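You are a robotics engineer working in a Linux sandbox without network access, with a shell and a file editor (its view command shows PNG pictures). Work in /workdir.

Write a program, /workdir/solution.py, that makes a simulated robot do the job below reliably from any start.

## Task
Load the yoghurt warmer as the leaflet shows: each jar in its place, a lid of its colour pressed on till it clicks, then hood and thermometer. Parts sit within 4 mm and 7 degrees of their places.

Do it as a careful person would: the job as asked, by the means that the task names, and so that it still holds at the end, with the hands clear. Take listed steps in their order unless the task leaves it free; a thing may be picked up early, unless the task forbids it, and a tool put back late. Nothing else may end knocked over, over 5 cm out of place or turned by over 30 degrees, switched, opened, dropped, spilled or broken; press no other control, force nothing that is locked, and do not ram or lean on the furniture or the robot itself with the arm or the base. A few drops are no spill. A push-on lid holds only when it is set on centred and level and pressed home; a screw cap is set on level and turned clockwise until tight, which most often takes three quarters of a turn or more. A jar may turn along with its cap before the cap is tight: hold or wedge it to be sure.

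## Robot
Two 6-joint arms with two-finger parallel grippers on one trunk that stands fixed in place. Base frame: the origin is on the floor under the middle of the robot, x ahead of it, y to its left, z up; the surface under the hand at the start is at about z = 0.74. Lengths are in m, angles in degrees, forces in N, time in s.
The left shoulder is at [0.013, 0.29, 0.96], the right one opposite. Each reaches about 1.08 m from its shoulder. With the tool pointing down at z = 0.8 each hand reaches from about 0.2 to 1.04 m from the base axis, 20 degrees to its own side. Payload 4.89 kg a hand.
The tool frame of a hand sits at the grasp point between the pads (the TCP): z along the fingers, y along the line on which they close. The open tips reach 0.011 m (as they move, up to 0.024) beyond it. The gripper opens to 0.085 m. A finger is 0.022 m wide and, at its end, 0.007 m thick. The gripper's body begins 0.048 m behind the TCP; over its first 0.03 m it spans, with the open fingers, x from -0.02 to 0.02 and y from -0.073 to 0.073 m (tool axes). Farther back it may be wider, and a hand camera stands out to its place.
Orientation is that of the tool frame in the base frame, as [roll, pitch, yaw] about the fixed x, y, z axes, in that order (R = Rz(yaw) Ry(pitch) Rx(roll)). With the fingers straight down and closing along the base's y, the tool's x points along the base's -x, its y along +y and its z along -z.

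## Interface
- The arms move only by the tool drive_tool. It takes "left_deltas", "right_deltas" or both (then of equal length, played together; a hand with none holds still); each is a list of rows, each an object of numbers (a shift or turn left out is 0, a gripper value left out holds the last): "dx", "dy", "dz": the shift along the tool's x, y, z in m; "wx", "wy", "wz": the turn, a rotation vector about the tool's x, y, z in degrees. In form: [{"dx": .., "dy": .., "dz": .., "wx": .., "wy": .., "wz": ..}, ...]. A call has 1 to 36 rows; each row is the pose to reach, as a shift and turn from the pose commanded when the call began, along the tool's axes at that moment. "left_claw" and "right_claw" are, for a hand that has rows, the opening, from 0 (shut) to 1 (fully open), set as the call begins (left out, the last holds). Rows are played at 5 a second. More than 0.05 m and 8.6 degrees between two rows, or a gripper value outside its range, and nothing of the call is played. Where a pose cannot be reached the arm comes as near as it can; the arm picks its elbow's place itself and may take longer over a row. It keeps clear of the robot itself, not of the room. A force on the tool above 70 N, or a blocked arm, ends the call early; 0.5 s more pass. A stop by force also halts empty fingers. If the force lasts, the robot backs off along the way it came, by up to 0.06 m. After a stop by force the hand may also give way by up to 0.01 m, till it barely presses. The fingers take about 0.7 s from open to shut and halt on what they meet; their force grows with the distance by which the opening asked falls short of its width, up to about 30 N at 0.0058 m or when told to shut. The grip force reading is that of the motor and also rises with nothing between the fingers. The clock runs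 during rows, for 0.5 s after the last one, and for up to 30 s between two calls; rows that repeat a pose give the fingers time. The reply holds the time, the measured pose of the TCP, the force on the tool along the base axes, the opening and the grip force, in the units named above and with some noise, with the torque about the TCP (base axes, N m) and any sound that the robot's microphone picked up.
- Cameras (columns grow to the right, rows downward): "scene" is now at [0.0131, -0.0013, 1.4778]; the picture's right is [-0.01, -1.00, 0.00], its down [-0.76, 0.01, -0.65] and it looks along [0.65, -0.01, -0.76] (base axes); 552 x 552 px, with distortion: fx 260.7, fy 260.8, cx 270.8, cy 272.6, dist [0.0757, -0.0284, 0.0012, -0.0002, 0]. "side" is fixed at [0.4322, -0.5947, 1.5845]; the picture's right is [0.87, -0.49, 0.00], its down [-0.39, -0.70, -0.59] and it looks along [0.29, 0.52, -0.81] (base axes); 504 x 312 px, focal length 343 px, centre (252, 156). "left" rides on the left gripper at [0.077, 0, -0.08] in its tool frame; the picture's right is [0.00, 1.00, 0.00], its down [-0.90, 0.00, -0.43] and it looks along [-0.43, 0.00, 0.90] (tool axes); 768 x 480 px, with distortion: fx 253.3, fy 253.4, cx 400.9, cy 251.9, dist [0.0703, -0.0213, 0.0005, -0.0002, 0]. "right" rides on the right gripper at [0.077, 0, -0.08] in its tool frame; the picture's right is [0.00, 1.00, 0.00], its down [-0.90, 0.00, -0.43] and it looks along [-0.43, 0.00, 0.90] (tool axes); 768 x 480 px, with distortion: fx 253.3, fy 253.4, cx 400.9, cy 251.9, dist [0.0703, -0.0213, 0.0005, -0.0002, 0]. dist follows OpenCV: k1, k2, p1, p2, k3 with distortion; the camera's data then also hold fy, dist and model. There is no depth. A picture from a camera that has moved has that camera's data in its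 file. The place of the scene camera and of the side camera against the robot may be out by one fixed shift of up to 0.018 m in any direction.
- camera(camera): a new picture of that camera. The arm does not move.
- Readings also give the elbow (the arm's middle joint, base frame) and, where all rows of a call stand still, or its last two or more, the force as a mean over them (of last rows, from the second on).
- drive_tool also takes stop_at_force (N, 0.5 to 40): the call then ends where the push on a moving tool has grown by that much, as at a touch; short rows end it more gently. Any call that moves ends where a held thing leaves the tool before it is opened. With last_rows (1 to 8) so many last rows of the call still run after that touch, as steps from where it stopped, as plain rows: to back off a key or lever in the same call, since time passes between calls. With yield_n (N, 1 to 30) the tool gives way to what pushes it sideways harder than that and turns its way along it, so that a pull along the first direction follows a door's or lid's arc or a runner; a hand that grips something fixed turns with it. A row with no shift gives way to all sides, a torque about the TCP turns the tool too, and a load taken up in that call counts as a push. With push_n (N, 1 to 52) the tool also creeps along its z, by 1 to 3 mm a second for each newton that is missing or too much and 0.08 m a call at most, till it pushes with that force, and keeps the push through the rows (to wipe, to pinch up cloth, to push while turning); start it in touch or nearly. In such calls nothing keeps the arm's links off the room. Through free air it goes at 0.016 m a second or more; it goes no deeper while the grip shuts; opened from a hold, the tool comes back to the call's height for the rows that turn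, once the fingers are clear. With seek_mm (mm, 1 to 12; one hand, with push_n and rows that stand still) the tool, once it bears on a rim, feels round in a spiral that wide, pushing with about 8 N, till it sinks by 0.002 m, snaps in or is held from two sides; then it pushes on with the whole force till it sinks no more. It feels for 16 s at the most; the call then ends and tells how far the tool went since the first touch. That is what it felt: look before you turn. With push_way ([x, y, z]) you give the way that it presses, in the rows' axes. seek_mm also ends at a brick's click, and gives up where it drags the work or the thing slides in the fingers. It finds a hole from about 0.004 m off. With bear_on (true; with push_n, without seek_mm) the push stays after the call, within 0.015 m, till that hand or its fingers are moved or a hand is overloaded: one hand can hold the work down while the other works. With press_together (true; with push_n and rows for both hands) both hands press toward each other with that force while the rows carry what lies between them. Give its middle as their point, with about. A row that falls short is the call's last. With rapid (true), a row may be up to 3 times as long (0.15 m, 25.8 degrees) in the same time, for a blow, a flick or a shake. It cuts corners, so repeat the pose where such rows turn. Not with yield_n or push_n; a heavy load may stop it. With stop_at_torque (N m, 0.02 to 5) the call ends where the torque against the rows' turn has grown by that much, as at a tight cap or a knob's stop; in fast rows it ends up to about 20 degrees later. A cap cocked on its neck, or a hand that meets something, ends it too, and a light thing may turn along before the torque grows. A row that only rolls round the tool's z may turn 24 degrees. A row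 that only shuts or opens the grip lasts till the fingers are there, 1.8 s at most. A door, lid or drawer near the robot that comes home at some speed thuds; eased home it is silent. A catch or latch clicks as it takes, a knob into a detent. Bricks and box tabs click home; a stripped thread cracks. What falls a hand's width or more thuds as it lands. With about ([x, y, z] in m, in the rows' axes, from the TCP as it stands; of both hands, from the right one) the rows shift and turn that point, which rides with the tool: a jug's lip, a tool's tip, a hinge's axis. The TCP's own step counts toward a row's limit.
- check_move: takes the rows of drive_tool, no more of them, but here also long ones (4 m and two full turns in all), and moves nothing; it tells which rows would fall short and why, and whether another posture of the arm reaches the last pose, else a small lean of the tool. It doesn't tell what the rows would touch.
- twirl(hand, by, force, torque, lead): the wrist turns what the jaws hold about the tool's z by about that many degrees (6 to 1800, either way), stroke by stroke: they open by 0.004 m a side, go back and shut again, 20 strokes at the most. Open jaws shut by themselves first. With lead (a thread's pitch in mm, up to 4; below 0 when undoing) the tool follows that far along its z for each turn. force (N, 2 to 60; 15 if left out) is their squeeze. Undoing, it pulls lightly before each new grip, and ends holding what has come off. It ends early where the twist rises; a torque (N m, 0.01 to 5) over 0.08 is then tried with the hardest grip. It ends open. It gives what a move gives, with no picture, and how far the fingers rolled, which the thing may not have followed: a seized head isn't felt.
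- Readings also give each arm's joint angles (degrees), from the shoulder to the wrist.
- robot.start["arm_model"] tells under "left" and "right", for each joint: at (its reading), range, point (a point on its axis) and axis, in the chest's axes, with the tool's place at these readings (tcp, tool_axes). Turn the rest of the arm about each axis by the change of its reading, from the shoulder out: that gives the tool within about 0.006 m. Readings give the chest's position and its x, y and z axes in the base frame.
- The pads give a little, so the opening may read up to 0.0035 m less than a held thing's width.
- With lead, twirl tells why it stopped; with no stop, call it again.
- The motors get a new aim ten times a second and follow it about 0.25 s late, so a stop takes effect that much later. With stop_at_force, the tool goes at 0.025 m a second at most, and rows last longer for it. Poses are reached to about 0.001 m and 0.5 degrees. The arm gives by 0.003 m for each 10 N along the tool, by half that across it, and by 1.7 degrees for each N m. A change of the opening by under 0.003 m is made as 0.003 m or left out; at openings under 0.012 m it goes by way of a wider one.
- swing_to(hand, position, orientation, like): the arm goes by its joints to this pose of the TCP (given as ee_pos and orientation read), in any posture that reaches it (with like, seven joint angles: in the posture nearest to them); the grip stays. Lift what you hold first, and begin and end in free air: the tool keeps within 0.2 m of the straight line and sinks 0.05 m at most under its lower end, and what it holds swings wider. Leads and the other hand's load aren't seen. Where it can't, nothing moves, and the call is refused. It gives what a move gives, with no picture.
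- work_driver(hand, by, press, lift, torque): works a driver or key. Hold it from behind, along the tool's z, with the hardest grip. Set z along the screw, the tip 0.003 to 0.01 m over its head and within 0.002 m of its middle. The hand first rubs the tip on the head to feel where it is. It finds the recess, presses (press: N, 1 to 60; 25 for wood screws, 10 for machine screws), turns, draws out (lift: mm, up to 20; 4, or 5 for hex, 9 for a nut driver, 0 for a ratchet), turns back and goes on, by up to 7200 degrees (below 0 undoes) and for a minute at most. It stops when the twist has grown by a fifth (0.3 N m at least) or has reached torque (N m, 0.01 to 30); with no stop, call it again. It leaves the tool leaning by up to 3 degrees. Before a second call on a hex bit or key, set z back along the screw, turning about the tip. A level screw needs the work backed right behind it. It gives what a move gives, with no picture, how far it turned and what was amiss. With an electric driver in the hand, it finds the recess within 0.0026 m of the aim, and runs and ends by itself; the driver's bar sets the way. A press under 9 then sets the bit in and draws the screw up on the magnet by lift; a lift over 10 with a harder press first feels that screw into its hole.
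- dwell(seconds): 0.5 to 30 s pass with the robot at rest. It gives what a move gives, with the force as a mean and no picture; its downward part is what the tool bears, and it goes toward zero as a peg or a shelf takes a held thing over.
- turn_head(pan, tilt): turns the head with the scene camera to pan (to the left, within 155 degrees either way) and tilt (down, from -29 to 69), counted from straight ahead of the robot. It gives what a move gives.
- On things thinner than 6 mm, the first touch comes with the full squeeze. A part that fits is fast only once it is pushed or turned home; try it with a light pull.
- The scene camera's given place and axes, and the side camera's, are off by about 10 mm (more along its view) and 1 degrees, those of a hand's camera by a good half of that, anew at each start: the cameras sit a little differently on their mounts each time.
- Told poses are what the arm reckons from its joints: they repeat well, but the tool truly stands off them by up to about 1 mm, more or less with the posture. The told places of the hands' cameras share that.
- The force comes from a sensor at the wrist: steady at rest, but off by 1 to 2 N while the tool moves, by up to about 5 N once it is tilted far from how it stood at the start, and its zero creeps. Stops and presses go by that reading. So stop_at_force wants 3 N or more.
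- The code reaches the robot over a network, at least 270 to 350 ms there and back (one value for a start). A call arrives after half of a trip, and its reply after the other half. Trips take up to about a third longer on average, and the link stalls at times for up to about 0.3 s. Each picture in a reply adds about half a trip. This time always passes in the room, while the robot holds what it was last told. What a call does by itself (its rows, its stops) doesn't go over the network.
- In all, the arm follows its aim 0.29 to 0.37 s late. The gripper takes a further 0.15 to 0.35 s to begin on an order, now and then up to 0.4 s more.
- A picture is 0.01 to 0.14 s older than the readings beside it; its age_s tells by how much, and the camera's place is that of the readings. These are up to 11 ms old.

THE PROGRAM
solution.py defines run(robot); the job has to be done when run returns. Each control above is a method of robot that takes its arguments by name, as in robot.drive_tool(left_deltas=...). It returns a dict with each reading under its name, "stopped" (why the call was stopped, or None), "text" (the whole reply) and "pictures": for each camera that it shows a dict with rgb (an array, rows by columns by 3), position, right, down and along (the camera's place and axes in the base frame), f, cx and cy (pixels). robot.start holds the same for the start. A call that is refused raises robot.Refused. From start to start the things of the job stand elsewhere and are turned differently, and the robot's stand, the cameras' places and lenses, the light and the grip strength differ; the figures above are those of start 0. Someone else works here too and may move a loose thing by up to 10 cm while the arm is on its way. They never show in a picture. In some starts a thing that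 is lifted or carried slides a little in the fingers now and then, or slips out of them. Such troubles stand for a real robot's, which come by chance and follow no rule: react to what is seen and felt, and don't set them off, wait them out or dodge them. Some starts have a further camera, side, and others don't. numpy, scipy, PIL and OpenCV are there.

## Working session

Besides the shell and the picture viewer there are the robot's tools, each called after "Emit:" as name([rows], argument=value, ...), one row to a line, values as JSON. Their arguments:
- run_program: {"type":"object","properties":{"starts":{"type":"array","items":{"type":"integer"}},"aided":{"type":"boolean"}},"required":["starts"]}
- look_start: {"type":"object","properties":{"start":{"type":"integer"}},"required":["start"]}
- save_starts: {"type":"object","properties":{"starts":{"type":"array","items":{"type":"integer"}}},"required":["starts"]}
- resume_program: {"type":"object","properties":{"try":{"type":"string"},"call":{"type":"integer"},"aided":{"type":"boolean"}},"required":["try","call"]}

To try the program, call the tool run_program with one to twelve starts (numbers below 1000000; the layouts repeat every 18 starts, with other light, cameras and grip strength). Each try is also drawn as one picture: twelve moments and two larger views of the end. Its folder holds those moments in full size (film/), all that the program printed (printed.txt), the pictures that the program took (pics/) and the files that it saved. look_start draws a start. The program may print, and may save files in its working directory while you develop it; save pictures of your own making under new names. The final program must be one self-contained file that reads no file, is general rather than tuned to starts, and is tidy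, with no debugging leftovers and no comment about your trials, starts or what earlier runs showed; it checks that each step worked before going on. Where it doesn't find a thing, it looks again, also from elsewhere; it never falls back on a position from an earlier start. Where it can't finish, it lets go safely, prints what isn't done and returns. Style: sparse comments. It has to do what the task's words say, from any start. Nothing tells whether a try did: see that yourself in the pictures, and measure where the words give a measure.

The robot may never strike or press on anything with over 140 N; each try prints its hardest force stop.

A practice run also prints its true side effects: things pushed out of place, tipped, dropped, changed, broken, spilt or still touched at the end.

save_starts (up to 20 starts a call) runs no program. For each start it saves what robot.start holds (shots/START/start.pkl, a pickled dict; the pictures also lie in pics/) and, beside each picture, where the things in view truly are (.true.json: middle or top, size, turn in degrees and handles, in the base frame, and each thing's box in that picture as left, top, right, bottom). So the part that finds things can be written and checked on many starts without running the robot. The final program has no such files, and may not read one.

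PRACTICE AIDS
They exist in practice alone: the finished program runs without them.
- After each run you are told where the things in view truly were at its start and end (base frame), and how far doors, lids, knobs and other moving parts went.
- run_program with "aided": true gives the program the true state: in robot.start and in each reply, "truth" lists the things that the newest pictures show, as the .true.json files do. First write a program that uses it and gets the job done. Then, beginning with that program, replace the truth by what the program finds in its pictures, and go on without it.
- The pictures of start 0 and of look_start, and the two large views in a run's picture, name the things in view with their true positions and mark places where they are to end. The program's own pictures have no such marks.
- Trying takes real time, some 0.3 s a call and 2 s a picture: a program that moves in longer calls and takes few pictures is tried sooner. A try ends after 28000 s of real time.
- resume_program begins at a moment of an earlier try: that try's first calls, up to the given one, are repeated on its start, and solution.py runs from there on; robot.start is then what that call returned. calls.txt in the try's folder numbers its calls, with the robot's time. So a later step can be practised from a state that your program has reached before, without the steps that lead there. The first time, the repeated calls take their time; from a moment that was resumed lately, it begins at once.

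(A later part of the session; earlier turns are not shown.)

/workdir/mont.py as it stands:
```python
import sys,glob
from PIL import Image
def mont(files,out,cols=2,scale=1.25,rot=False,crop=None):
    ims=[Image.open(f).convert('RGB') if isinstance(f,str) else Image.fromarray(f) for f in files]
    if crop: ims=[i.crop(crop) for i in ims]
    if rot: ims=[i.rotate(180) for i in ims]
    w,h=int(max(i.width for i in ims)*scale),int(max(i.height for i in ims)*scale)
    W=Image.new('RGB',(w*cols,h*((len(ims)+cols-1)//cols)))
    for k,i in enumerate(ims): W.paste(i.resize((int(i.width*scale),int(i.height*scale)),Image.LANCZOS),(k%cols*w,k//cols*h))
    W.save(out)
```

View /workdir/v/a.png

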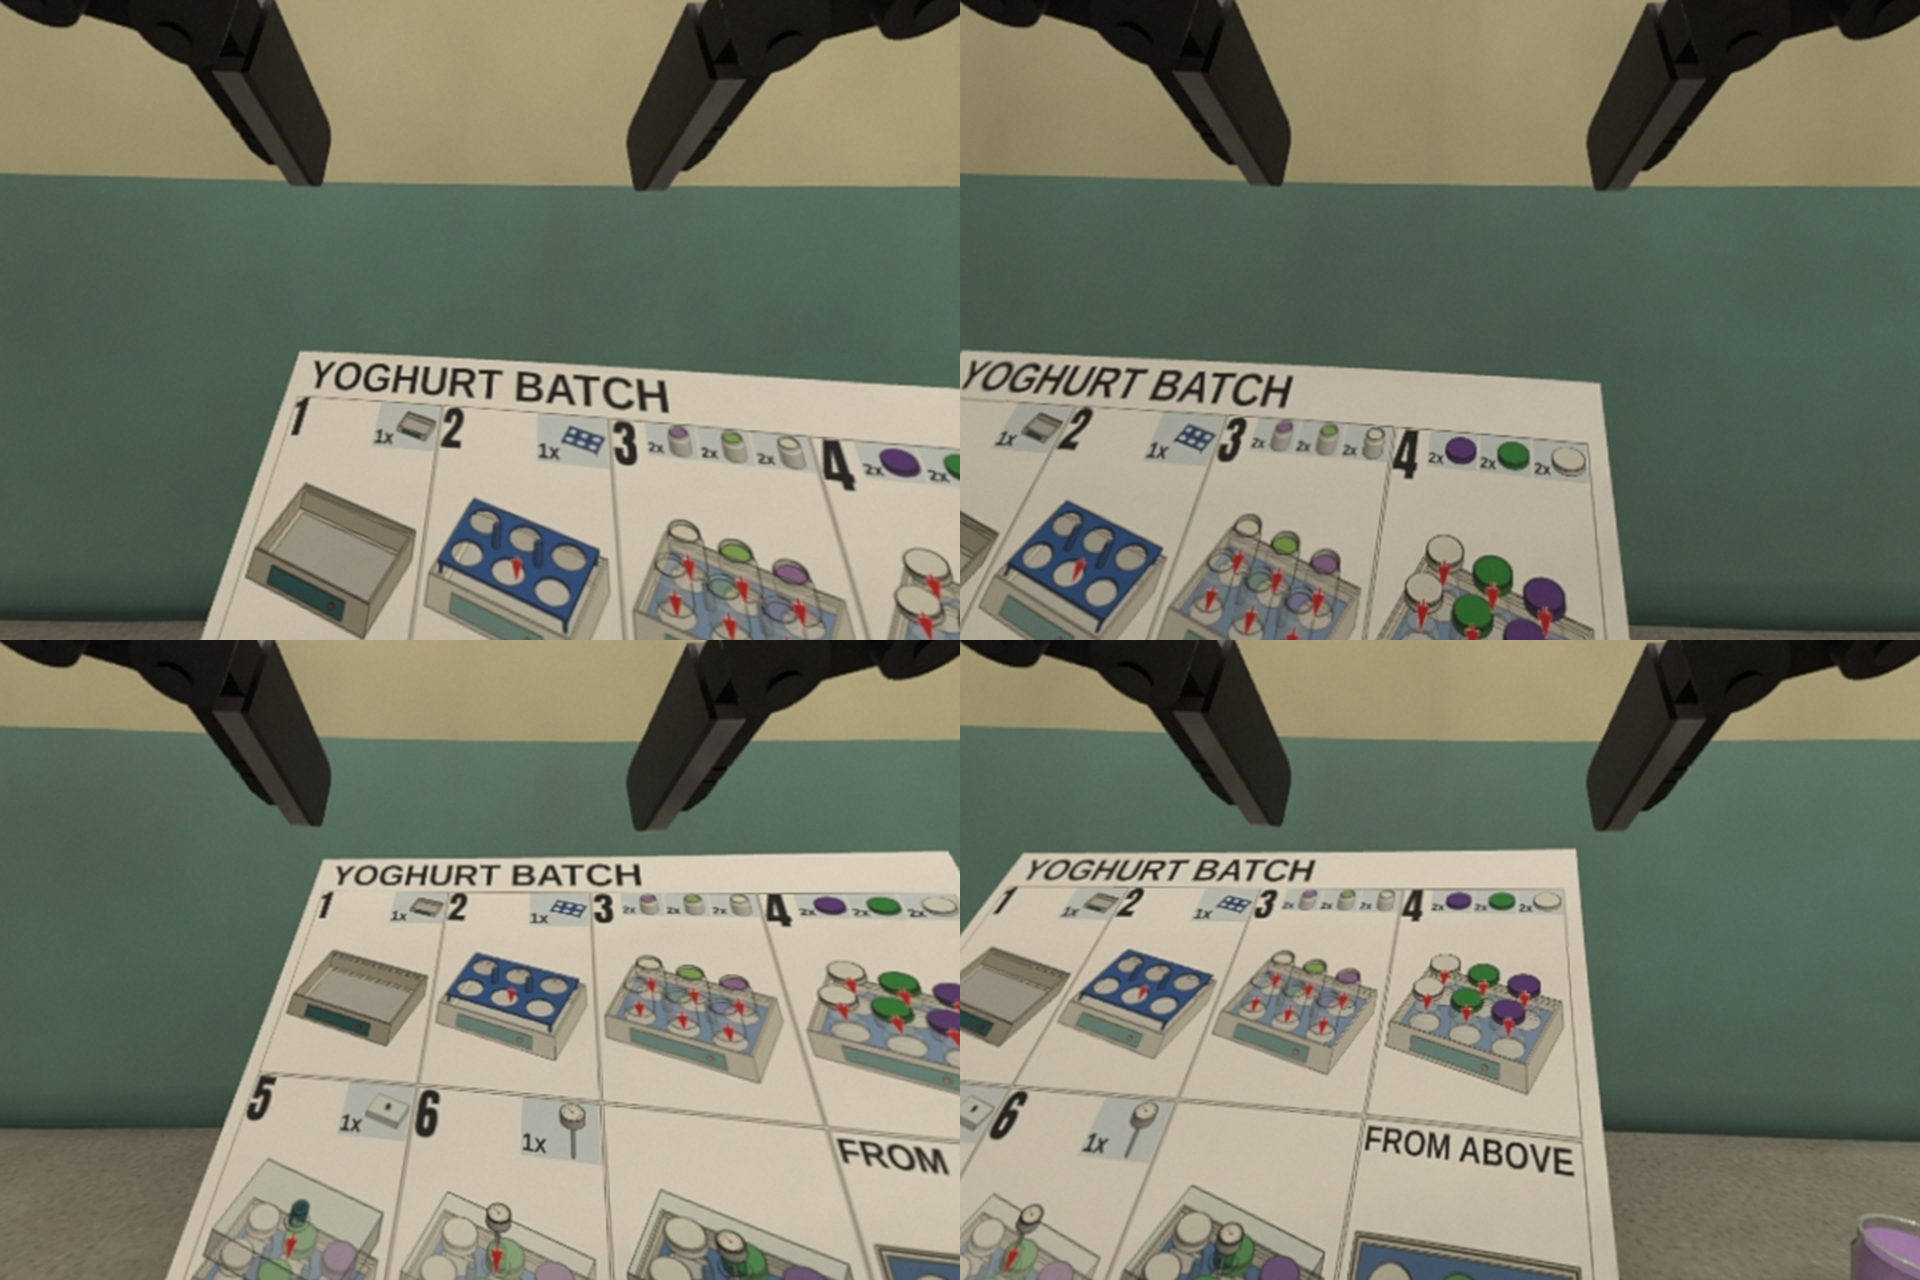

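View /workdir/v/b.png

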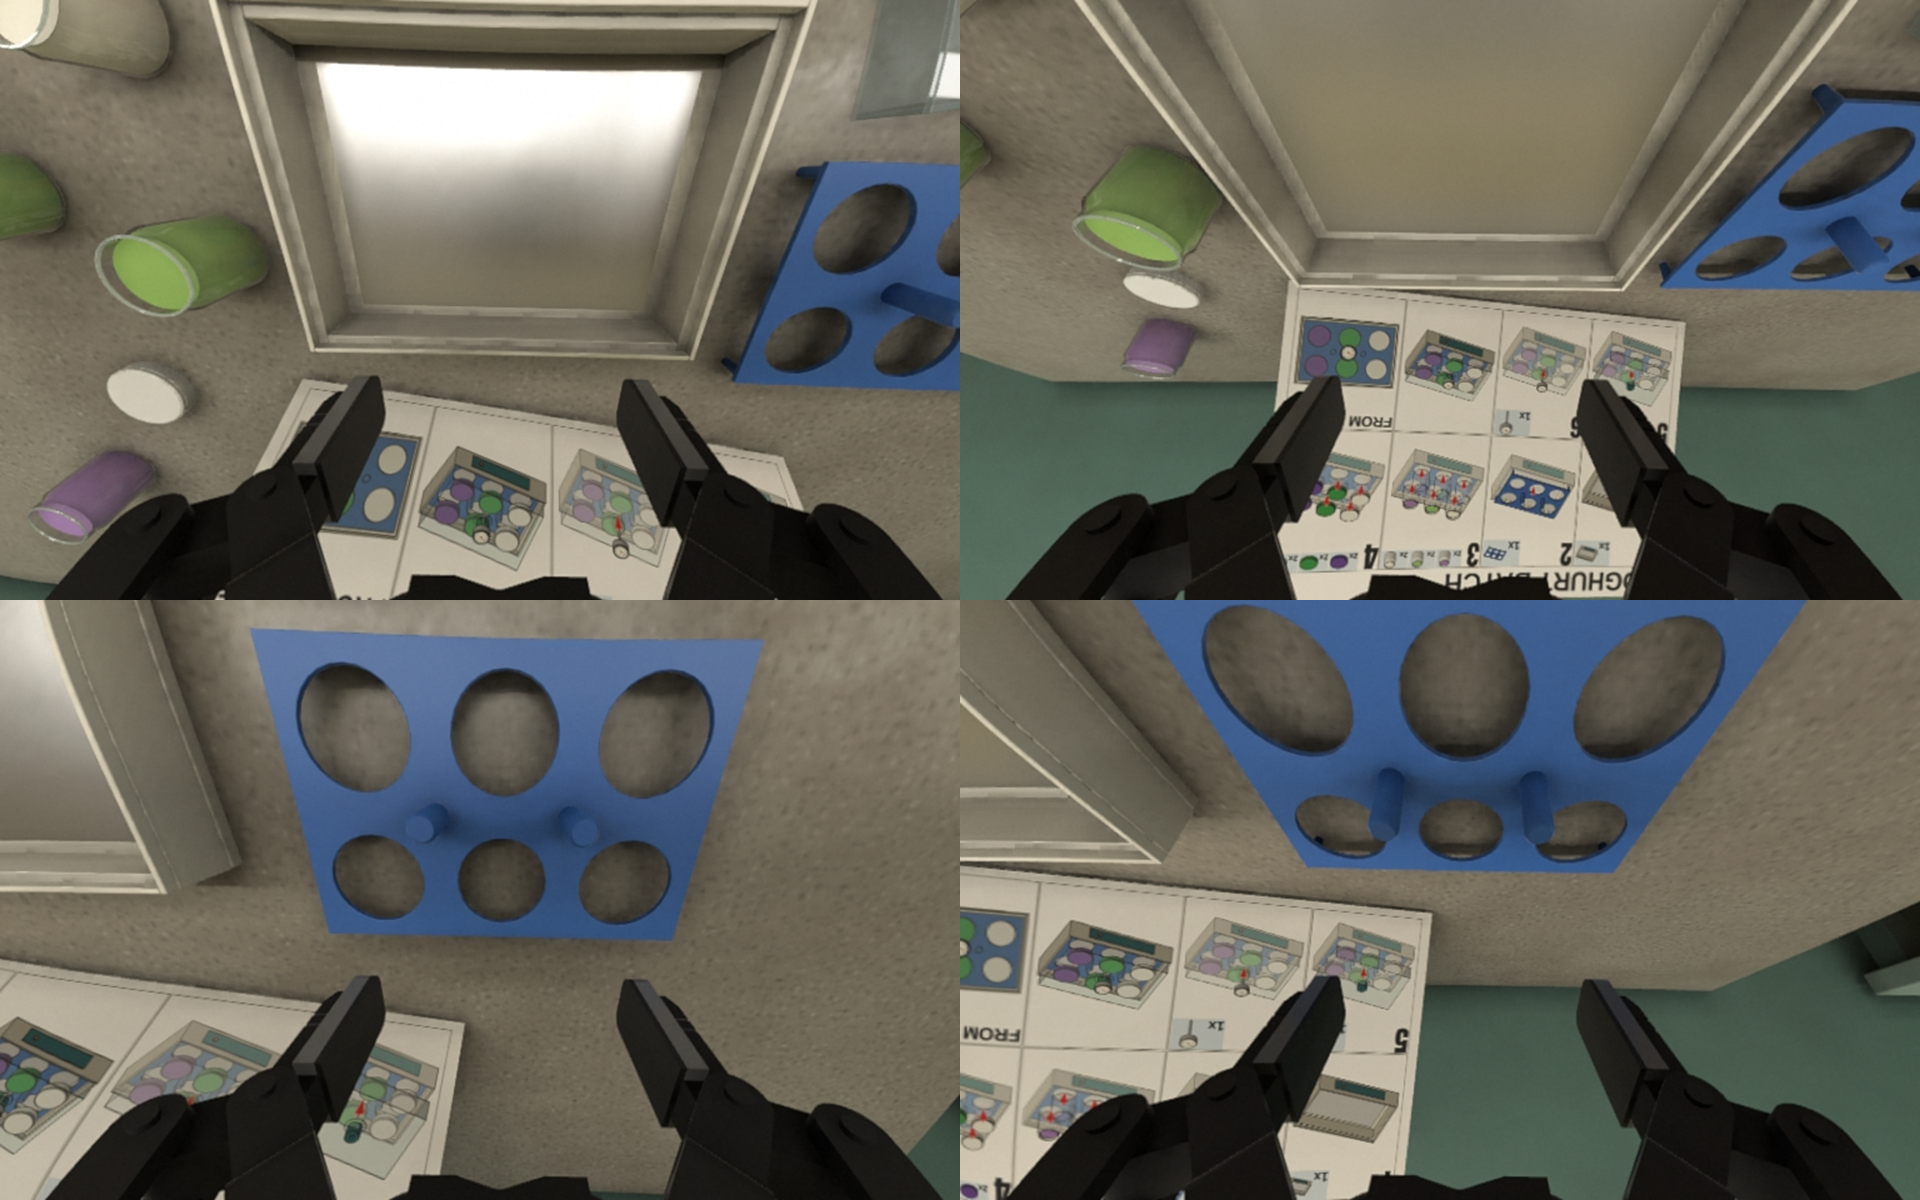

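View /workdir/v/c.png

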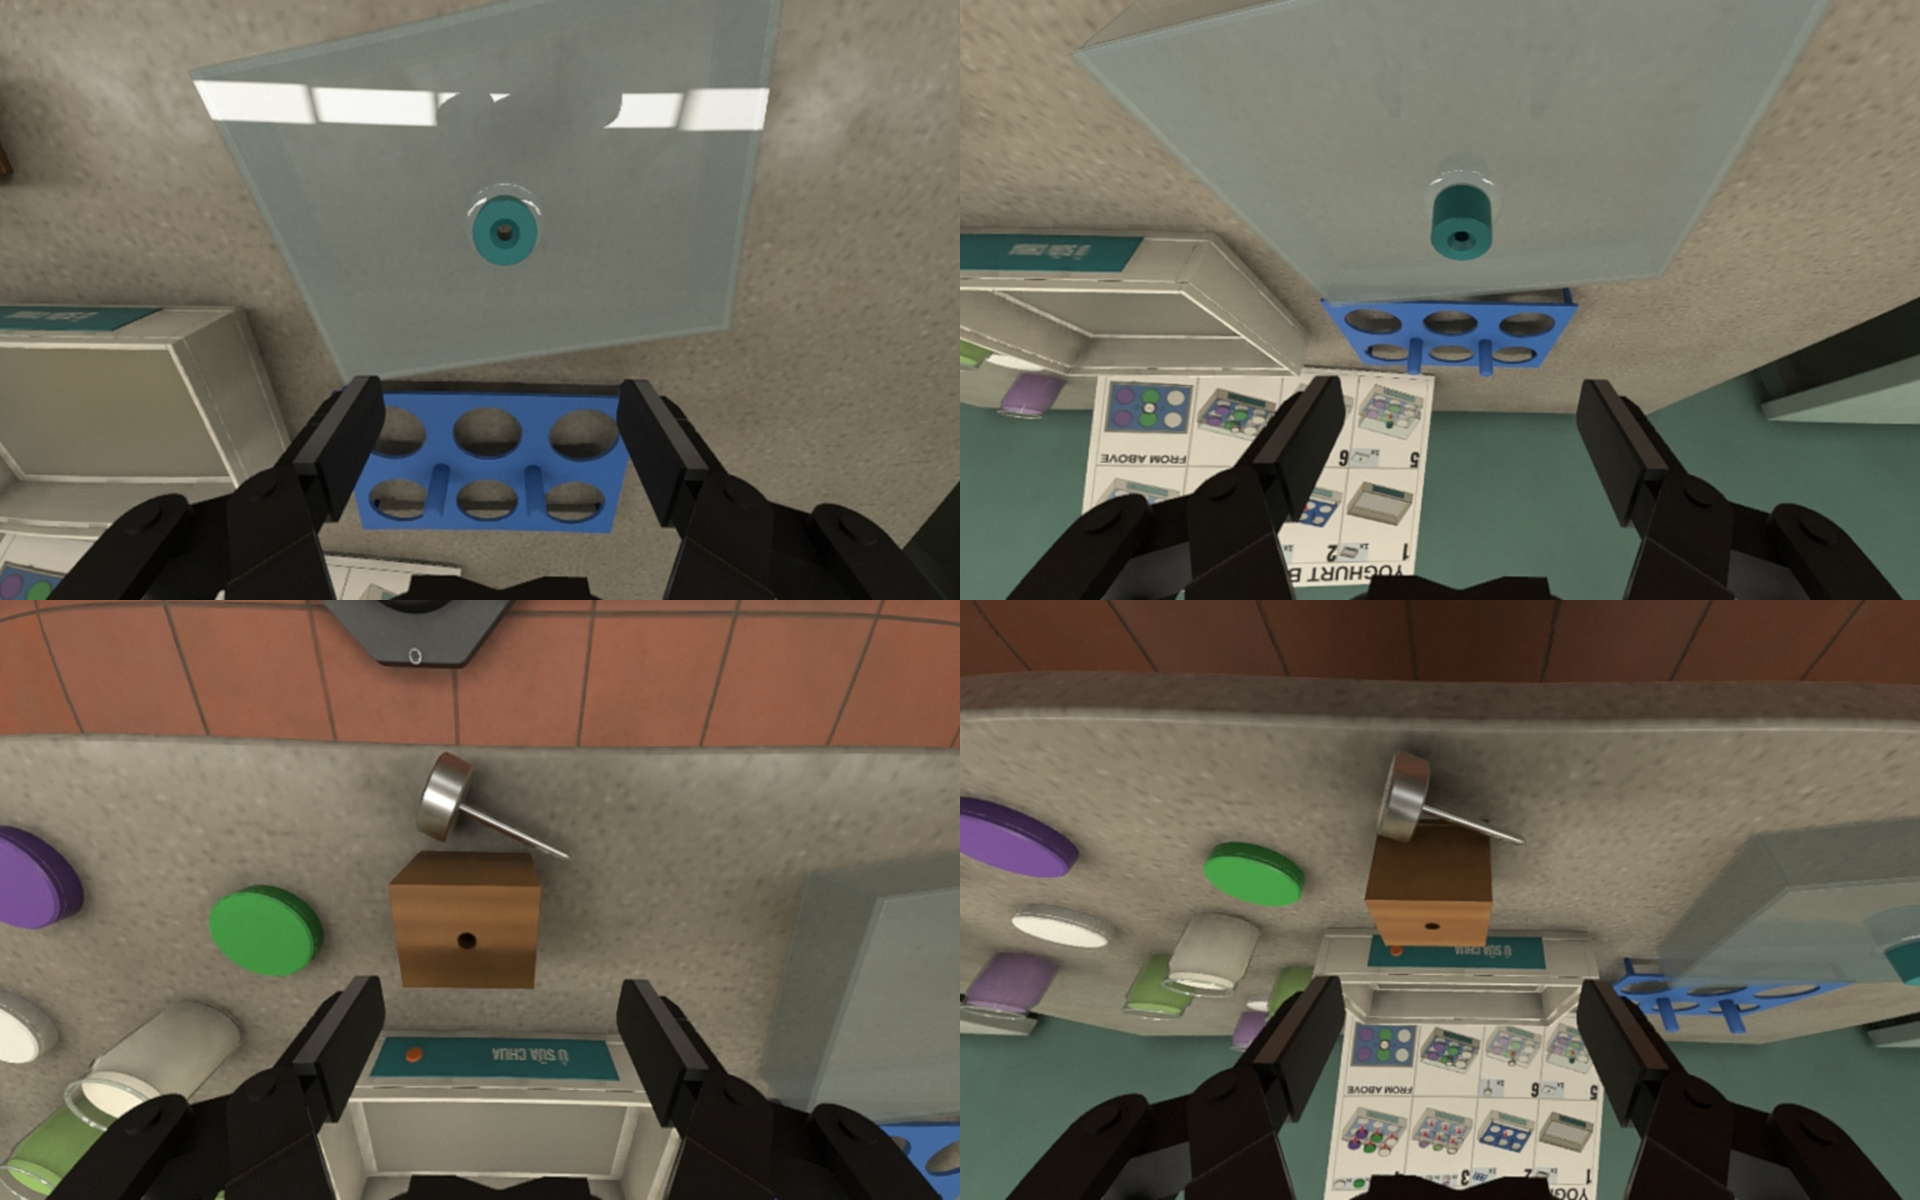

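View /workdir/v/d.png

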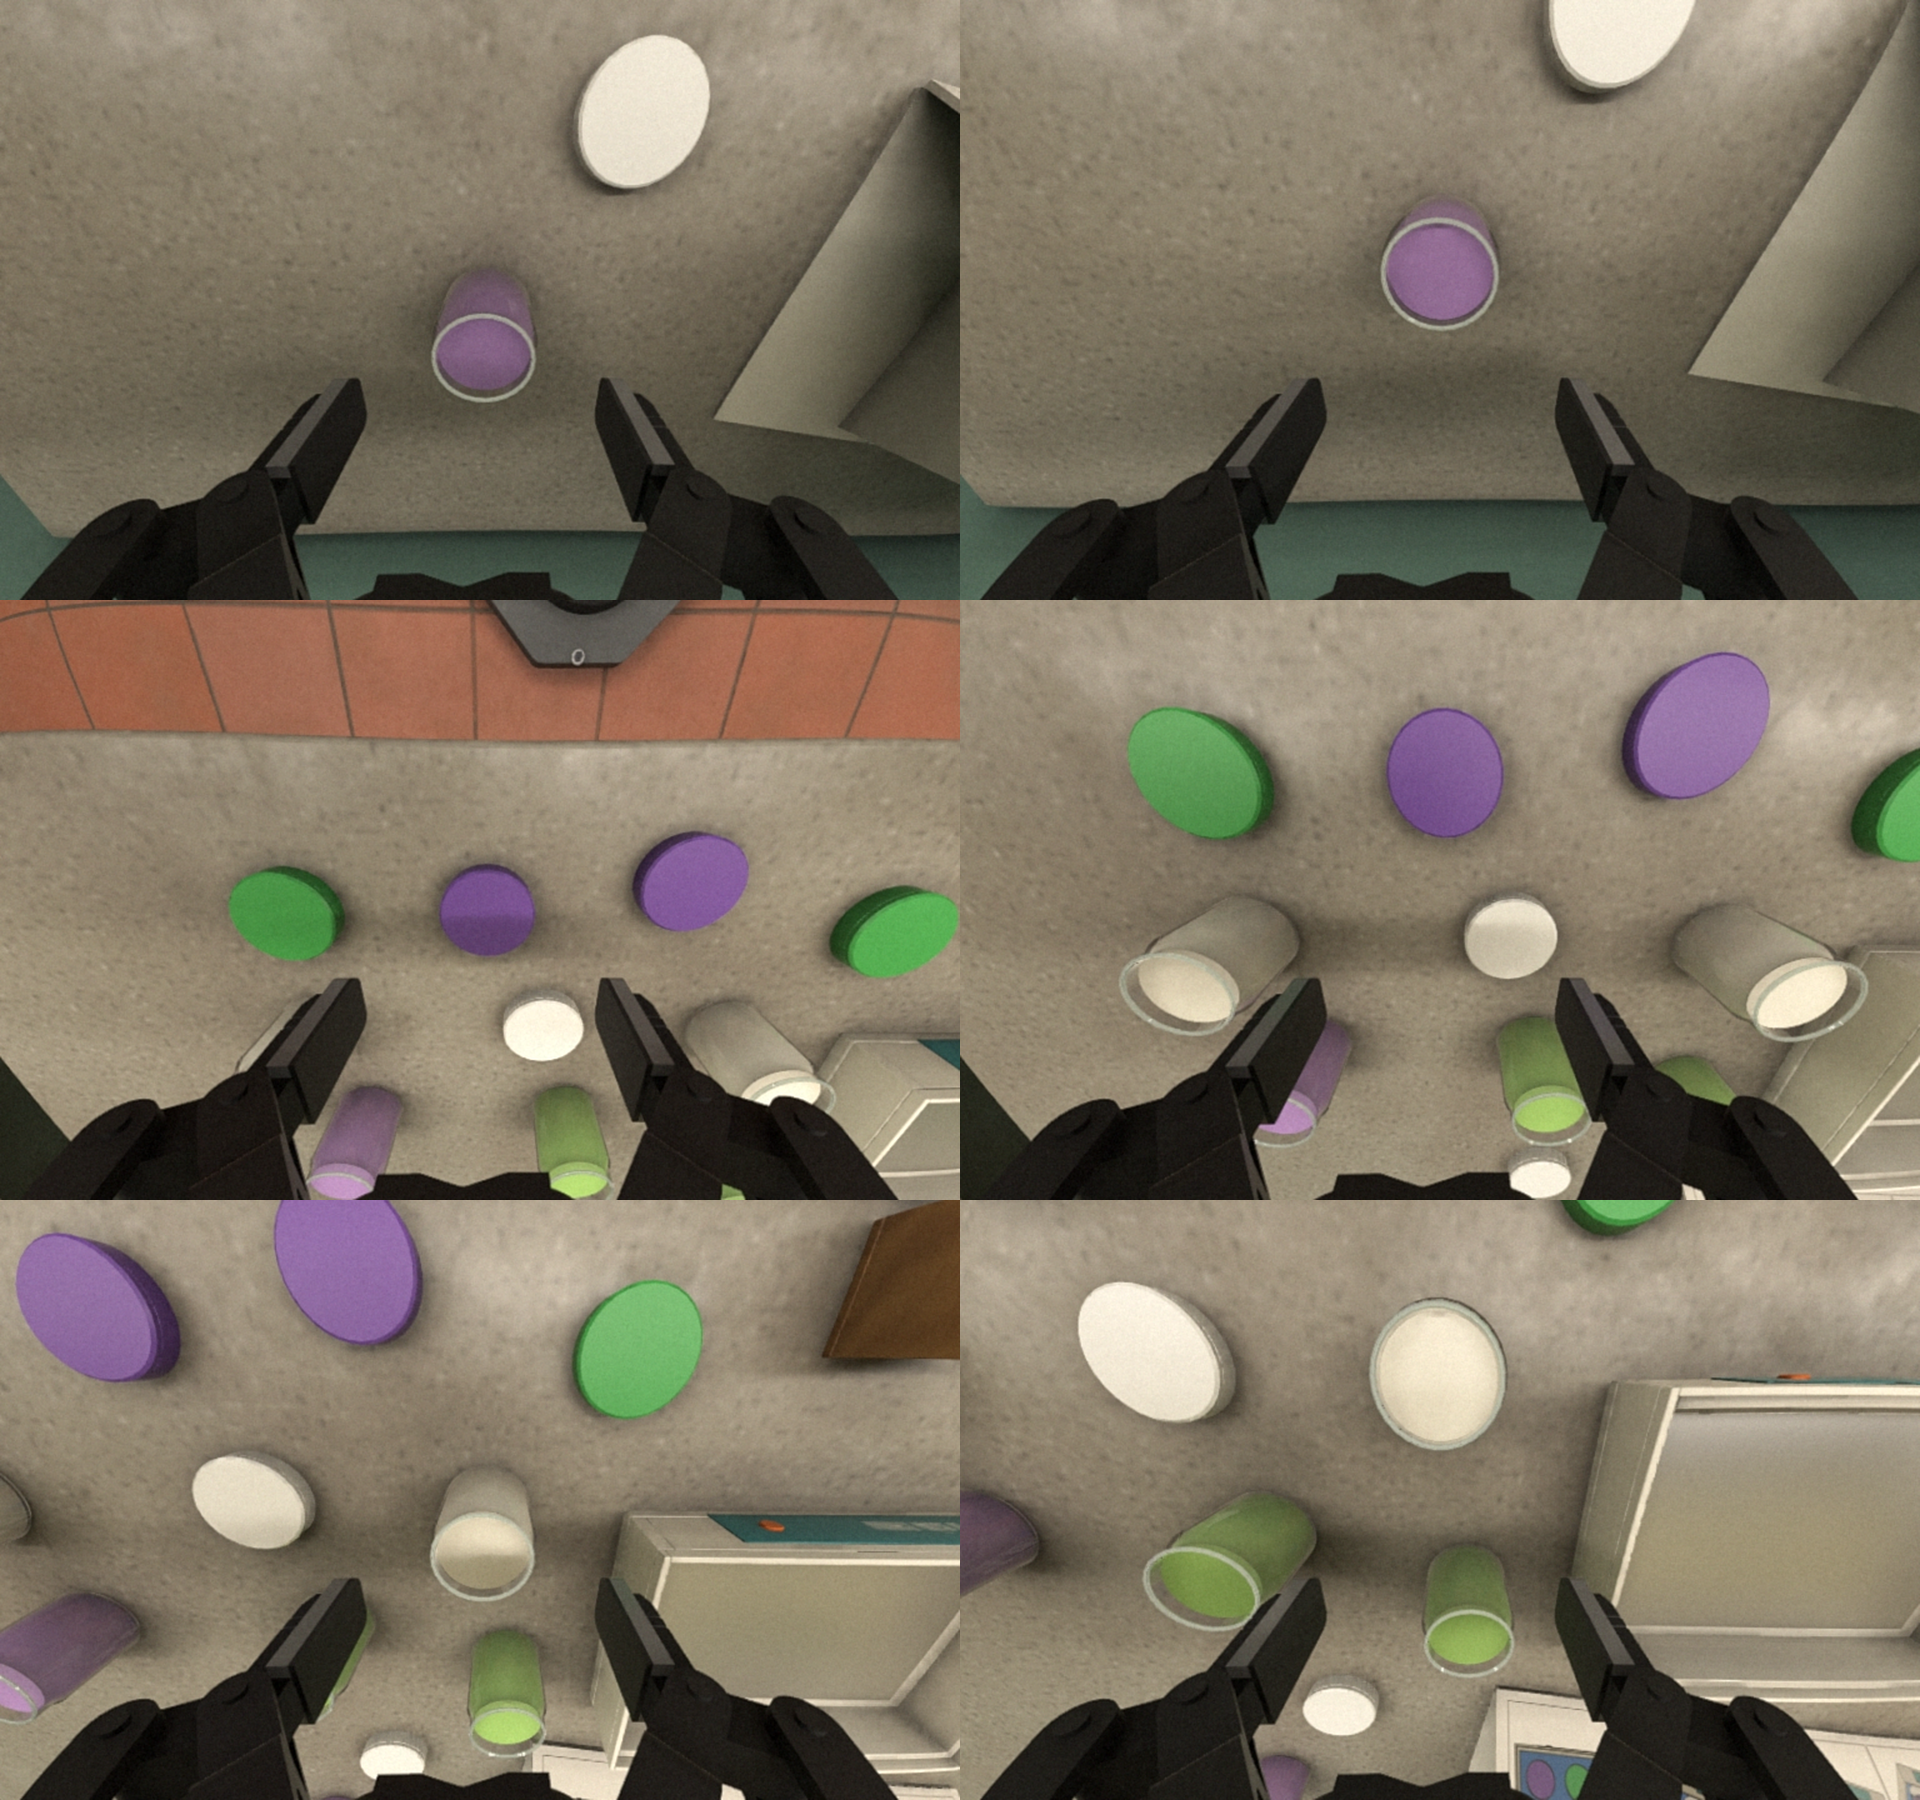

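```bash
cd /workdir; cat > base.py <<'E'
import pickle
import numpy as np, cv2
from scipy.spatial.transform import Rotation as Rot

def rz(a): return Rot.from_euler('z',a,degrees=True).as_matrix()
def ry(a): return Rot.from_euler('y',a,degrees=True).as_matrix()
def rx(a): return Rot.from_euler('x',a,degrees=True).as_matrix()
DOWN=np.diag([-1.,1,-1])
def down(yaw=0,pitch=0): return rz(yaw)@ry(-pitch)@DOWN
LOG=open('log.txt','w')
def log(*a): print(*a,file=LOG,flush=True)
class Bot:
    def __init__(s,robot):
        s.r=robot; s.last=robot.start; s.n=0
        s.cmd={h:s.pose(h) for h in('left','right')}
    def pose(s,h):
        return np.array(s.last[h+'_ee_pos']),Rot.from_euler('xyz',s.last[h+'_orientation'],degrees=True).as_matrix()
    def note(s,r,h,tag=''):
        s.last={**s.last,**r}
        p,R=s.pose(h)
        log(tag,'t',r['t'],r[h+'_ee_pos'],'e',np.round((p-s.cmd[h][0])*1e3,1),np.round(Rot.from_matrix(R@s.cmd[h][1].T).as_rotvec(degrees=True),1),'F',r[h+'_force'],r.get(h+'_mean force'),'T',r[h+'_wrist_torque'],'w',r[h+'_grip_width'],r[h+'_grasp_force'],r['stopped'],{k:v for k,v in r.items() if k not in s.r.start and k!='truth' and 'mean f' not in k and 'allow' not in k})
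        return r
    def move(s,h,p,R=None,step=0.04,astep=8,hold=0,claw=None,**kw):
        p=np.array(p,float)
        while True:
            p0,R0=s.cmd[h]
            if R is None: R=R0
            d=R0.T@(p-p0); w=Rot.from_matrix(R0.T@R).as_rotvec(degrees=True)
            n=max(1,int(np.ceil(max(np.linalg.norm(d)/step,np.linalg.norm(w)/astep))))
            ks=(list(range(1,n+1))+[n]*hold)[:36]
            rows=[dict(zip(('dx','dy','dz','wx','wy','wz'),map(float,np.r_[d,w]*k/n))) for k in ks]
            a={h+'_deltas':rows}
            if claw is not None: a[h+'_claw']=claw
            f=ks[-1]/n
            s.cmd[h]=(p0+R0@d*f,R0@Rot.from_rotvec(w*f,degrees=True).as_matrix())
            r=s.note(s.r.drive_tool(**a,**kw),h,'move')
            if r['stopped'] or 'push_n' in kw or 'reach' in r['text']:
                s.cmd[h]=s.pose(h); return r
            if n<=36: return r
    def grip(s,h,c,n=1):
        return s.note(s.r.drive_tool(**{h+'_deltas':[{}]*n,h+'_claw':c}),h,'grip')
    def pic(s,c,tag=''):
        r=s.r.camera(camera=c); s.last={**s.last,**r}
        pickle.dump(s.last,open('p%02d_%s_%s.pkl'%(s.n,c,tag),'wb')); s.n+=1
        return r
    def view(s,h,tgt,dist,yaw,pitch,tag,ang=10):
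        R=down(yaw,pitch); d=R@np.array([-np.sin(np.radians(ang)),0,np.cos(np.radians(ang))])
        p=np.array(tgt)-d*dist-R@np.array([0.077,0,-0.08])
        s.move(h,p,R,hold=2); return s.pic(h,tag)
def find(r,name): return [t for t in r['truth'] if name in t['name']]
E
cat > e2.py <<'E'
def run(robot):
    b=Bot(robot)
    T={t['name'].split()[-1]:np.array(t['centre']) for t in robot.start['truth']}
    b.move('right',[0.5,-0.5,1.0],down())
    for n in ('rack','hood','warmer'):
        for d,y,p in ((0.22,0,0),(0.22,-90,0),(0.22,90,0),(0.24,0,25),(0.24,70,25),(0.24,-60,25)):
            b.view('left',T[n],d,y,p,n)
    for n,t in (('thermo',T['thermometer']),('jar',[0.697,-0.005,0.79]),('lid',[0.498,0.051,0.76])):
        for d,y,p in ((0.18,0,0),(0.18,-90,0),(0.18,90,0),(0.17,0,30),(0.17,-60,30)):
            b.view('left',t,d,y,p,n)
    b.move('left',[0.7,0.2,1.05],down(0,15),hold=2);b.pic('left','leaf')
    b.move('left',[0.8,0.55,1.0],down(-60,25),hold=2);b.pic('left','leaf')
    b.move('left',[0.55,0.1,0.95],down(0,0),hold=2)
    b.move('right',[0.55,-0.1,1.08],down(90,80),hold=2);b.pic('right','grip')
    b.move('left',[0.55,0.1,0.95],down(90,0),hold=2);b.pic('right','grip')
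    b.grip('left',0.62);b.pic('right','grip');b.pic('left','own')
    b.grip('left',0.0);b.pic('right','grip');b.pic('left','own')
    for k in range(8):
        b.move('left',b.cmd['left'][0]+[0.0005*(1 if k<4 else -1),0,0],hold=1)
E
cat base.py e2.py > solution.py
cat > reach.py <<'E'
import re,numpy as np
for blk in open('dump.txt').read().split('== ')[1:]:
    L=blk.split('\n'); out=[]
    for l in L[1:]:
        m=re.match(r'\s+(.*?) (\[.*?\])',l)
        if not m: continue
        p=eval(m[2]); dl=np.hypot(p[0]-.06,p[1]-.42); dr=np.hypot(p[0]-.06,p[1]+.42)
        if dl>0.89 or 'warmer' in m[1] and 'hood' not in m[1]: out.append('%s %.2f/%.2f'%(m[1].split()[-1][:4],dl,dr))
    print(L[0].split()[0],' '.join(out))
E
python3 reach.py
```

```text
0 lid 1.02/0.67 lid 0.95/0.80 lid 1.13/0.78 jar 1.05/0.60 jar 0.92/0.62 jar 1.10/0.94 jar 0.99/0.74 jar 1.10/0.83 warm 0.80/0.81
1 lid 0.92/0.82 jar 0.92/0.62 jar 1.03/0.88 warm 0.65/0.85
2 lid 0.95/0.53 lid 1.01/0.72 jar 0.93/0.86 jar 1.03/0.97 jar 0.90/0.57 jar 0.97/0.77 jar 1.11/0.91 warm 0.72/0.86
3 lid 1.05/0.99 jar 0.97/0.78 jar 0.93/0.85 warm 0.70/0.98
4 jar 1.08/0.92 jar 0.96/0.88 jar 0.96/0.73 warm 0.77/0.97
5 lid 0.93/0.56 lid 0.90/0.69 lid 0.95/0.79 jar 0.97/0.90 jar 1.14/0.93 jar 1.05/0.72 jar 1.07/0.99 warm 0.76/0.88
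6 ther 0.95/0.92 lid 1.04/0.63 lid 1.02/0.79 lid 1.14/0.78 rack 0.98/1.28 jar 0.94/0.63 jar 1.03/0.90 jar 1.22/1.03 jar 0.93/0.78 jar 1.17/0.93 warm 0.83/0.95
7 lid 0.89/0.45 jar 0.99/0.59 jar 1.00/0.68 jar 0.92/0.71 warm 0.70/0.80
8 lid 0.97/0.64 jar 0.98/0.74 jar 0.91/0.74 warm 0.64/0.82
9 lid 0.99/0.54 lid 0.98/0.68 jar 0.92/0.43 jar 0.92/0.60 jar 0.91/0.78 jar 1.00/0.80 warm 0.69/0.79
10 lid 0.90/0.57 jar 0.94/0.66 jar 1.04/0.78 jar 0.93/0.90 jar 1.07/0.98 jar 0.97/0.79 jar 1.00/0.90 warm 0.82/0.97
11 lid 1.03/0.62 lid 1.06/0.82 jar 0.92/0.83 jar 0.98/0.91 jar 0.94/0.68 jar 0.95/0.79 jar 1.09/0.93 warm 0.80/0.92
12 lid 0.90/0.66 lid 0.96/0.81 lid 1.05/0.83 jar 1.01/0.93 jar 0.89/0.83 jar 1.17/1.03 warm 0.80/1.00
13 lid 0.98/0.70 jar 0.97/0.59 jar 1.11/0.98 jar 0.90/0.73 warm 0.66/0.87
14 lid 0.98/0.61 lid 0.95/0.77 jar 1.02/0.89 jar 1.02/0.72 jar 1.17/0.90 jar 0.91/0.92 warm 0.74/0.87
15 lid 1.02/0.65 lid 0.93/0.81 jar 0.98/0.78 jar 1.17/0.90 jar 1.05/0.74 jar 1.03/0.92 jar 0.93/0.58 warm 0.80/0.91
16 lid 1.05/0.74 lid 0.92/0.90 jar 0.93/0.71 jar 1.08/0.84 jar 0.92/0.82 jar 1.12/1.01 warm 0.76/0.94
17 lid 0.94/0.59 lid 0.94/0.68 rack 0.93/1.30 jar 0.96/0.80 jar 1.08/0.78 jar 0.96/0.88 jar 1.05/0.90 jar 1.03/0.70 jar 1.21/0.95 warm 0.83/0.91
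```

Emit:
run_program(starts=[1], aided=true)

```text
start 1: the program ran to its end; ended at 179 s after 90 calls; force stops 0; side effects: none; picture: runs/003_start1/film.png
truly, at the start (base frame, m): yoghurt warmer middle [0.662, 0.182, 0.765], turned -90.0 degrees; jar rack middle [0.71, 0.463, 0.769], turned -90.0 degrees; plain yoghurt jar middle [0.574, -0.294, 0.769], turned 135.0 degrees; plain yoghurt jar middle [0.577, -0.017, 0.769], turned -95.0 degrees; pandan yoghurt jar middle [0.662, -0.12, 0.769], turned -174.0 degrees; pandan yoghurt jar middle [0.697, -0.005, 0.769], turned 166.0 degrees; taro yoghurt jar middle [0.661, -0.274, 0.769], turned 82.0 degrees; taro yoghurt jar middle [0.907, -0.166, 0.769], turned 53.0 degrees; warmer hood middle [0.516, 0.473, 0.771], turned 101.0 degrees; dial thermometer middle [0.434, 0.185, 0.758], turned -24.0 degrees; jar lid middle [0.814, -0.099, 0.746], turned 29.0 degrees; jar lid middle [0.573, -0.142, 0.746], turned -110.0 degrees; jar lid middle [0.498, 0.051, 0.746], turned -24.0 degrees; jar lid middle [0.489, -0.29, 0.746], turned -95.0 degrees; jar lid middle [0.468, -0.07, 0.746], turned -54.0 degrees; jar lid middle [0.486, -0.179, 0.746], turned -25.0 degrees
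truly, at the end (base frame, m): yoghurt warmer middle [0.662, 0.182, 0.765], turned -90.0 degrees; jar rack middle [0.71, 0.463, 0.769], turned -90.0 degrees; plain yoghurt jar middle [0.574, -0.294, 0.769], turned 135.0 degrees; plain yoghurt jar middle [0.577, -0.017, 0.769], turned -95.0 degrees; pandan yoghurt jar middle [0.662, -0.12, 0.769], turned -174.0 degrees; pandan yoghurt jar middle [0.697, -0.005, 0.769], turned 166.0 degrees; taro yoghurt jar middle [0.661, -0.274, 0.769], turned 82.0 degrees; taro yoghurt jar middle [0.907, -0.166, 0.769], turned 53.0 degrees; warmer hood middle [0.516, 0.473, 0.771], turned 101.0 degrees; dial thermometer middle [0.434, 0.185, 0.758], turned -24.0 degrees; jar lid middle [0.814, -0.099, 0.746], turned 29.0 degrees; jar lid middle [0.573, -0.142, 0.746], turned -110.0 degrees; jar lid middle [0.498, 0.051, 0.746], turned -24.0 degrees; jar lid middle [0.489, -0.29, 0.746], turned -95.0 degrees; jar lid middle [0.468, -0.07, 0.746], turned -54.0 degrees; jar lid middle [0.486, -0.179, 0.746], turned -25.0 degrees
```

```bash
cd /workdir; sed 's/ F .* w / /' runs/003_start1/log.txt | cut -c1-220 | awk 'NR<12 || NR>34 || !/\{\}/'; python3 -c "
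from mont import *
import pickle,glob
fs=sorted(glob.glob('runs/003_start1/p*grip.pkl'))+sorted(glob.glob('runs/003_start1/p*leaf.pkl'))
mont([list(pickle.load(open(f,'rb'))['pictures'].values())[0]['rgb'] for f in fs],'v/a.png',cols=3,scale=0.7,rot=True)
"
```

```text
move t 2.2 [0.4997, -0.5001, 0.9998] e [-0.3 -0.1 -0.2] [ 0.2 -0.  -0.1] 0.0853 0.0 None {}
move t 5.3 [0.7487, 0.4633, 0.9051] e [-0.1  0.3 -0.6] [-0.  -0.1 -0.1] 0.0853 0.0 None {}
move t 9.5 [0.7097, 0.4241, 0.9055] e [-0.3 -0.1 -0.2] [-0.1 -0.2  0.1] 0.0853 0.0 None {}
move t 15.9 [0.7093, 0.5019, 0.9056] e [-0.7  0.1 -0.1] [-0.2 -0.2 -0.2] 0.0853 0.0 None {}
move t 20.1 [0.6754, 0.4628, 0.926] e [-0.5 -0.2  0.4] [0.1 0.2 0.1] 0.0853 0.0 None {}
move t 23.7 [0.6984, 0.4305, 0.9254] e [ 0.1 -0.5 -0.2] [-0.1 -0.2 -0.1] 0.0853 0.0 None {}
move t 28.9 [0.6926, 0.4923, 0.9254] e [-0.4 -0.2 -0.2] [ 0.  -0.1  0.1] 0.0853 0.1 None {}
move t 32.6 [0.5543, 0.4734, 0.9074] e [-0.5  0.4 -0.3] [ 0.2 -0.1  0.1] 0.0853 0.1 None {}
move t 36.8 [0.5154, 0.4343, 0.9079] e [-0.6  0.1  0.2] [-0.2 -0.   0.1] 0.0853 0.0 None {}
move t 43.2 [0.5157, 0.5116, 0.9076] e [-0.3 -0.2 -0.1] [-0.1 -0.2 -0.2] 0.0853 0.1 None {}
move t 47.4 [0.4816, 0.4727, 0.9278] e [-0.3 -0.3  0.2] [ 0.1 -0.  -0.2] 0.0853 0.0 None {}
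move t 68.2 [0.6616, 0.1834, 0.9017] e [ -0.4 -37.4   0. ] [ 0.1 -0.2 84.9] 0.0853 0.0 None {'left hand out of reach, approached as far as the arm can': 'row 13 (row 13: joint 6 at its end (1 is at the shoulder); short b
move t 69.8 [0.6618, 0.1824, 0.9018] e [ 33.9   0.4 -19.8] [-37.9   1.4 170.9] 0.0853 0.1 None {'left hand out of reach, approached as far as the arm can': 'row 1 (row 1: joint 6 at its end (1 is at the shoulder); short 
move t 71.4 [0.6612, 0.1813, 0.9018] e [ 10.9  31.3 -19.8] [-23.7 -15.9 102.5] 0.0853 0.1 None {'left hand out of reach, approached as far as the arm can': 'row 1 (row 1: joint 6 at its end (1 is at the shoulder); short 
move t 145.4 [0.7, 0.1996, 1.0504] e [ 0.  -0.4  0.4] [ 0.  -0.2  0.1] 0.0853 0.0 None {}
move t 149.2 [0.7987, 0.5501, 1.0006] e [-1.3  0.1  0.6] [-0.1 -0.1  0.1] 0.0853 0.0 None {}
move t 153.6 [0.5498, 0.0991, 0.9497] e [-0.2 -0.9 -0.3] [ 0.2 -0.   0. ] 0.0853 0.0 None {}
move t 158.0 [0.55, -0.0997, 1.0805] e [0.  0.3 0.5] [-0.2  0.2 -0.2] 0.0853 0.1 None {}
move t 162.2 [0.55, 0.0994, 0.9499] e [ 0.  -0.6 -0.1] [0.1 0.  0.1] 0.0853 0.0 None {}
grip t 164.4 [0.55, 0.0994, 0.9499] e [ 0.  -0.6 -0.1] [0.1 0.  0. ] 0.0533 0.0 None {}
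grip t 167.2 [0.55, 0.0994, 0.9499] e [ 0.  -0.6 -0.1] [0.1 0.  0. ] 0.0 22.7 None {}
move t 169.5 [0.55, 0.0994, 0.9499] e [-0.5 -0.6 -0.1] [0.1 0.  0. ] 0.0 22.4 None {}
move t 170.8 [0.5511, 0.0998, 0.9496] e [ 0.1 -0.2 -0.4] [0.1 0.  0. ] 0.0 22.5 None {}
move t 172.2 [0.5511, 0.0998, 0.9496] e [-0.4 -0.2 -0.4] [0.1 0.  0. ] 0.0 22.1 None {}
move t 173.5 [0.5522, 0.0989, 0.9501] e [ 0.2 -1.1  0.1] [0.1 0.  0. ] 0.0 22.4 None {}
move t 174.8 [0.5522, 0.099, 0.9501] e [ 0.7 -1.   0.1] [0.1 0.  0. ] 0.0 22.5 None {}
move t 176.1 [0.551, 0.0997, 0.9497] e [ 0.  -0.3 -0.3] [0.1 0.  0. ] 0.0 22.9 None {}
move t 177.4 [0.551, 0.0997, 0.9497] e [ 0.5 -0.3 -0.3] [0.1 0.  0. ] 0.0 22.3 None {}
move t 178.7 [0.5499, 0.0994, 0.9497] e [-0.1 -0.6 -0.3] [0.1 0.  0. ] 0.0 22.7 None {}
```

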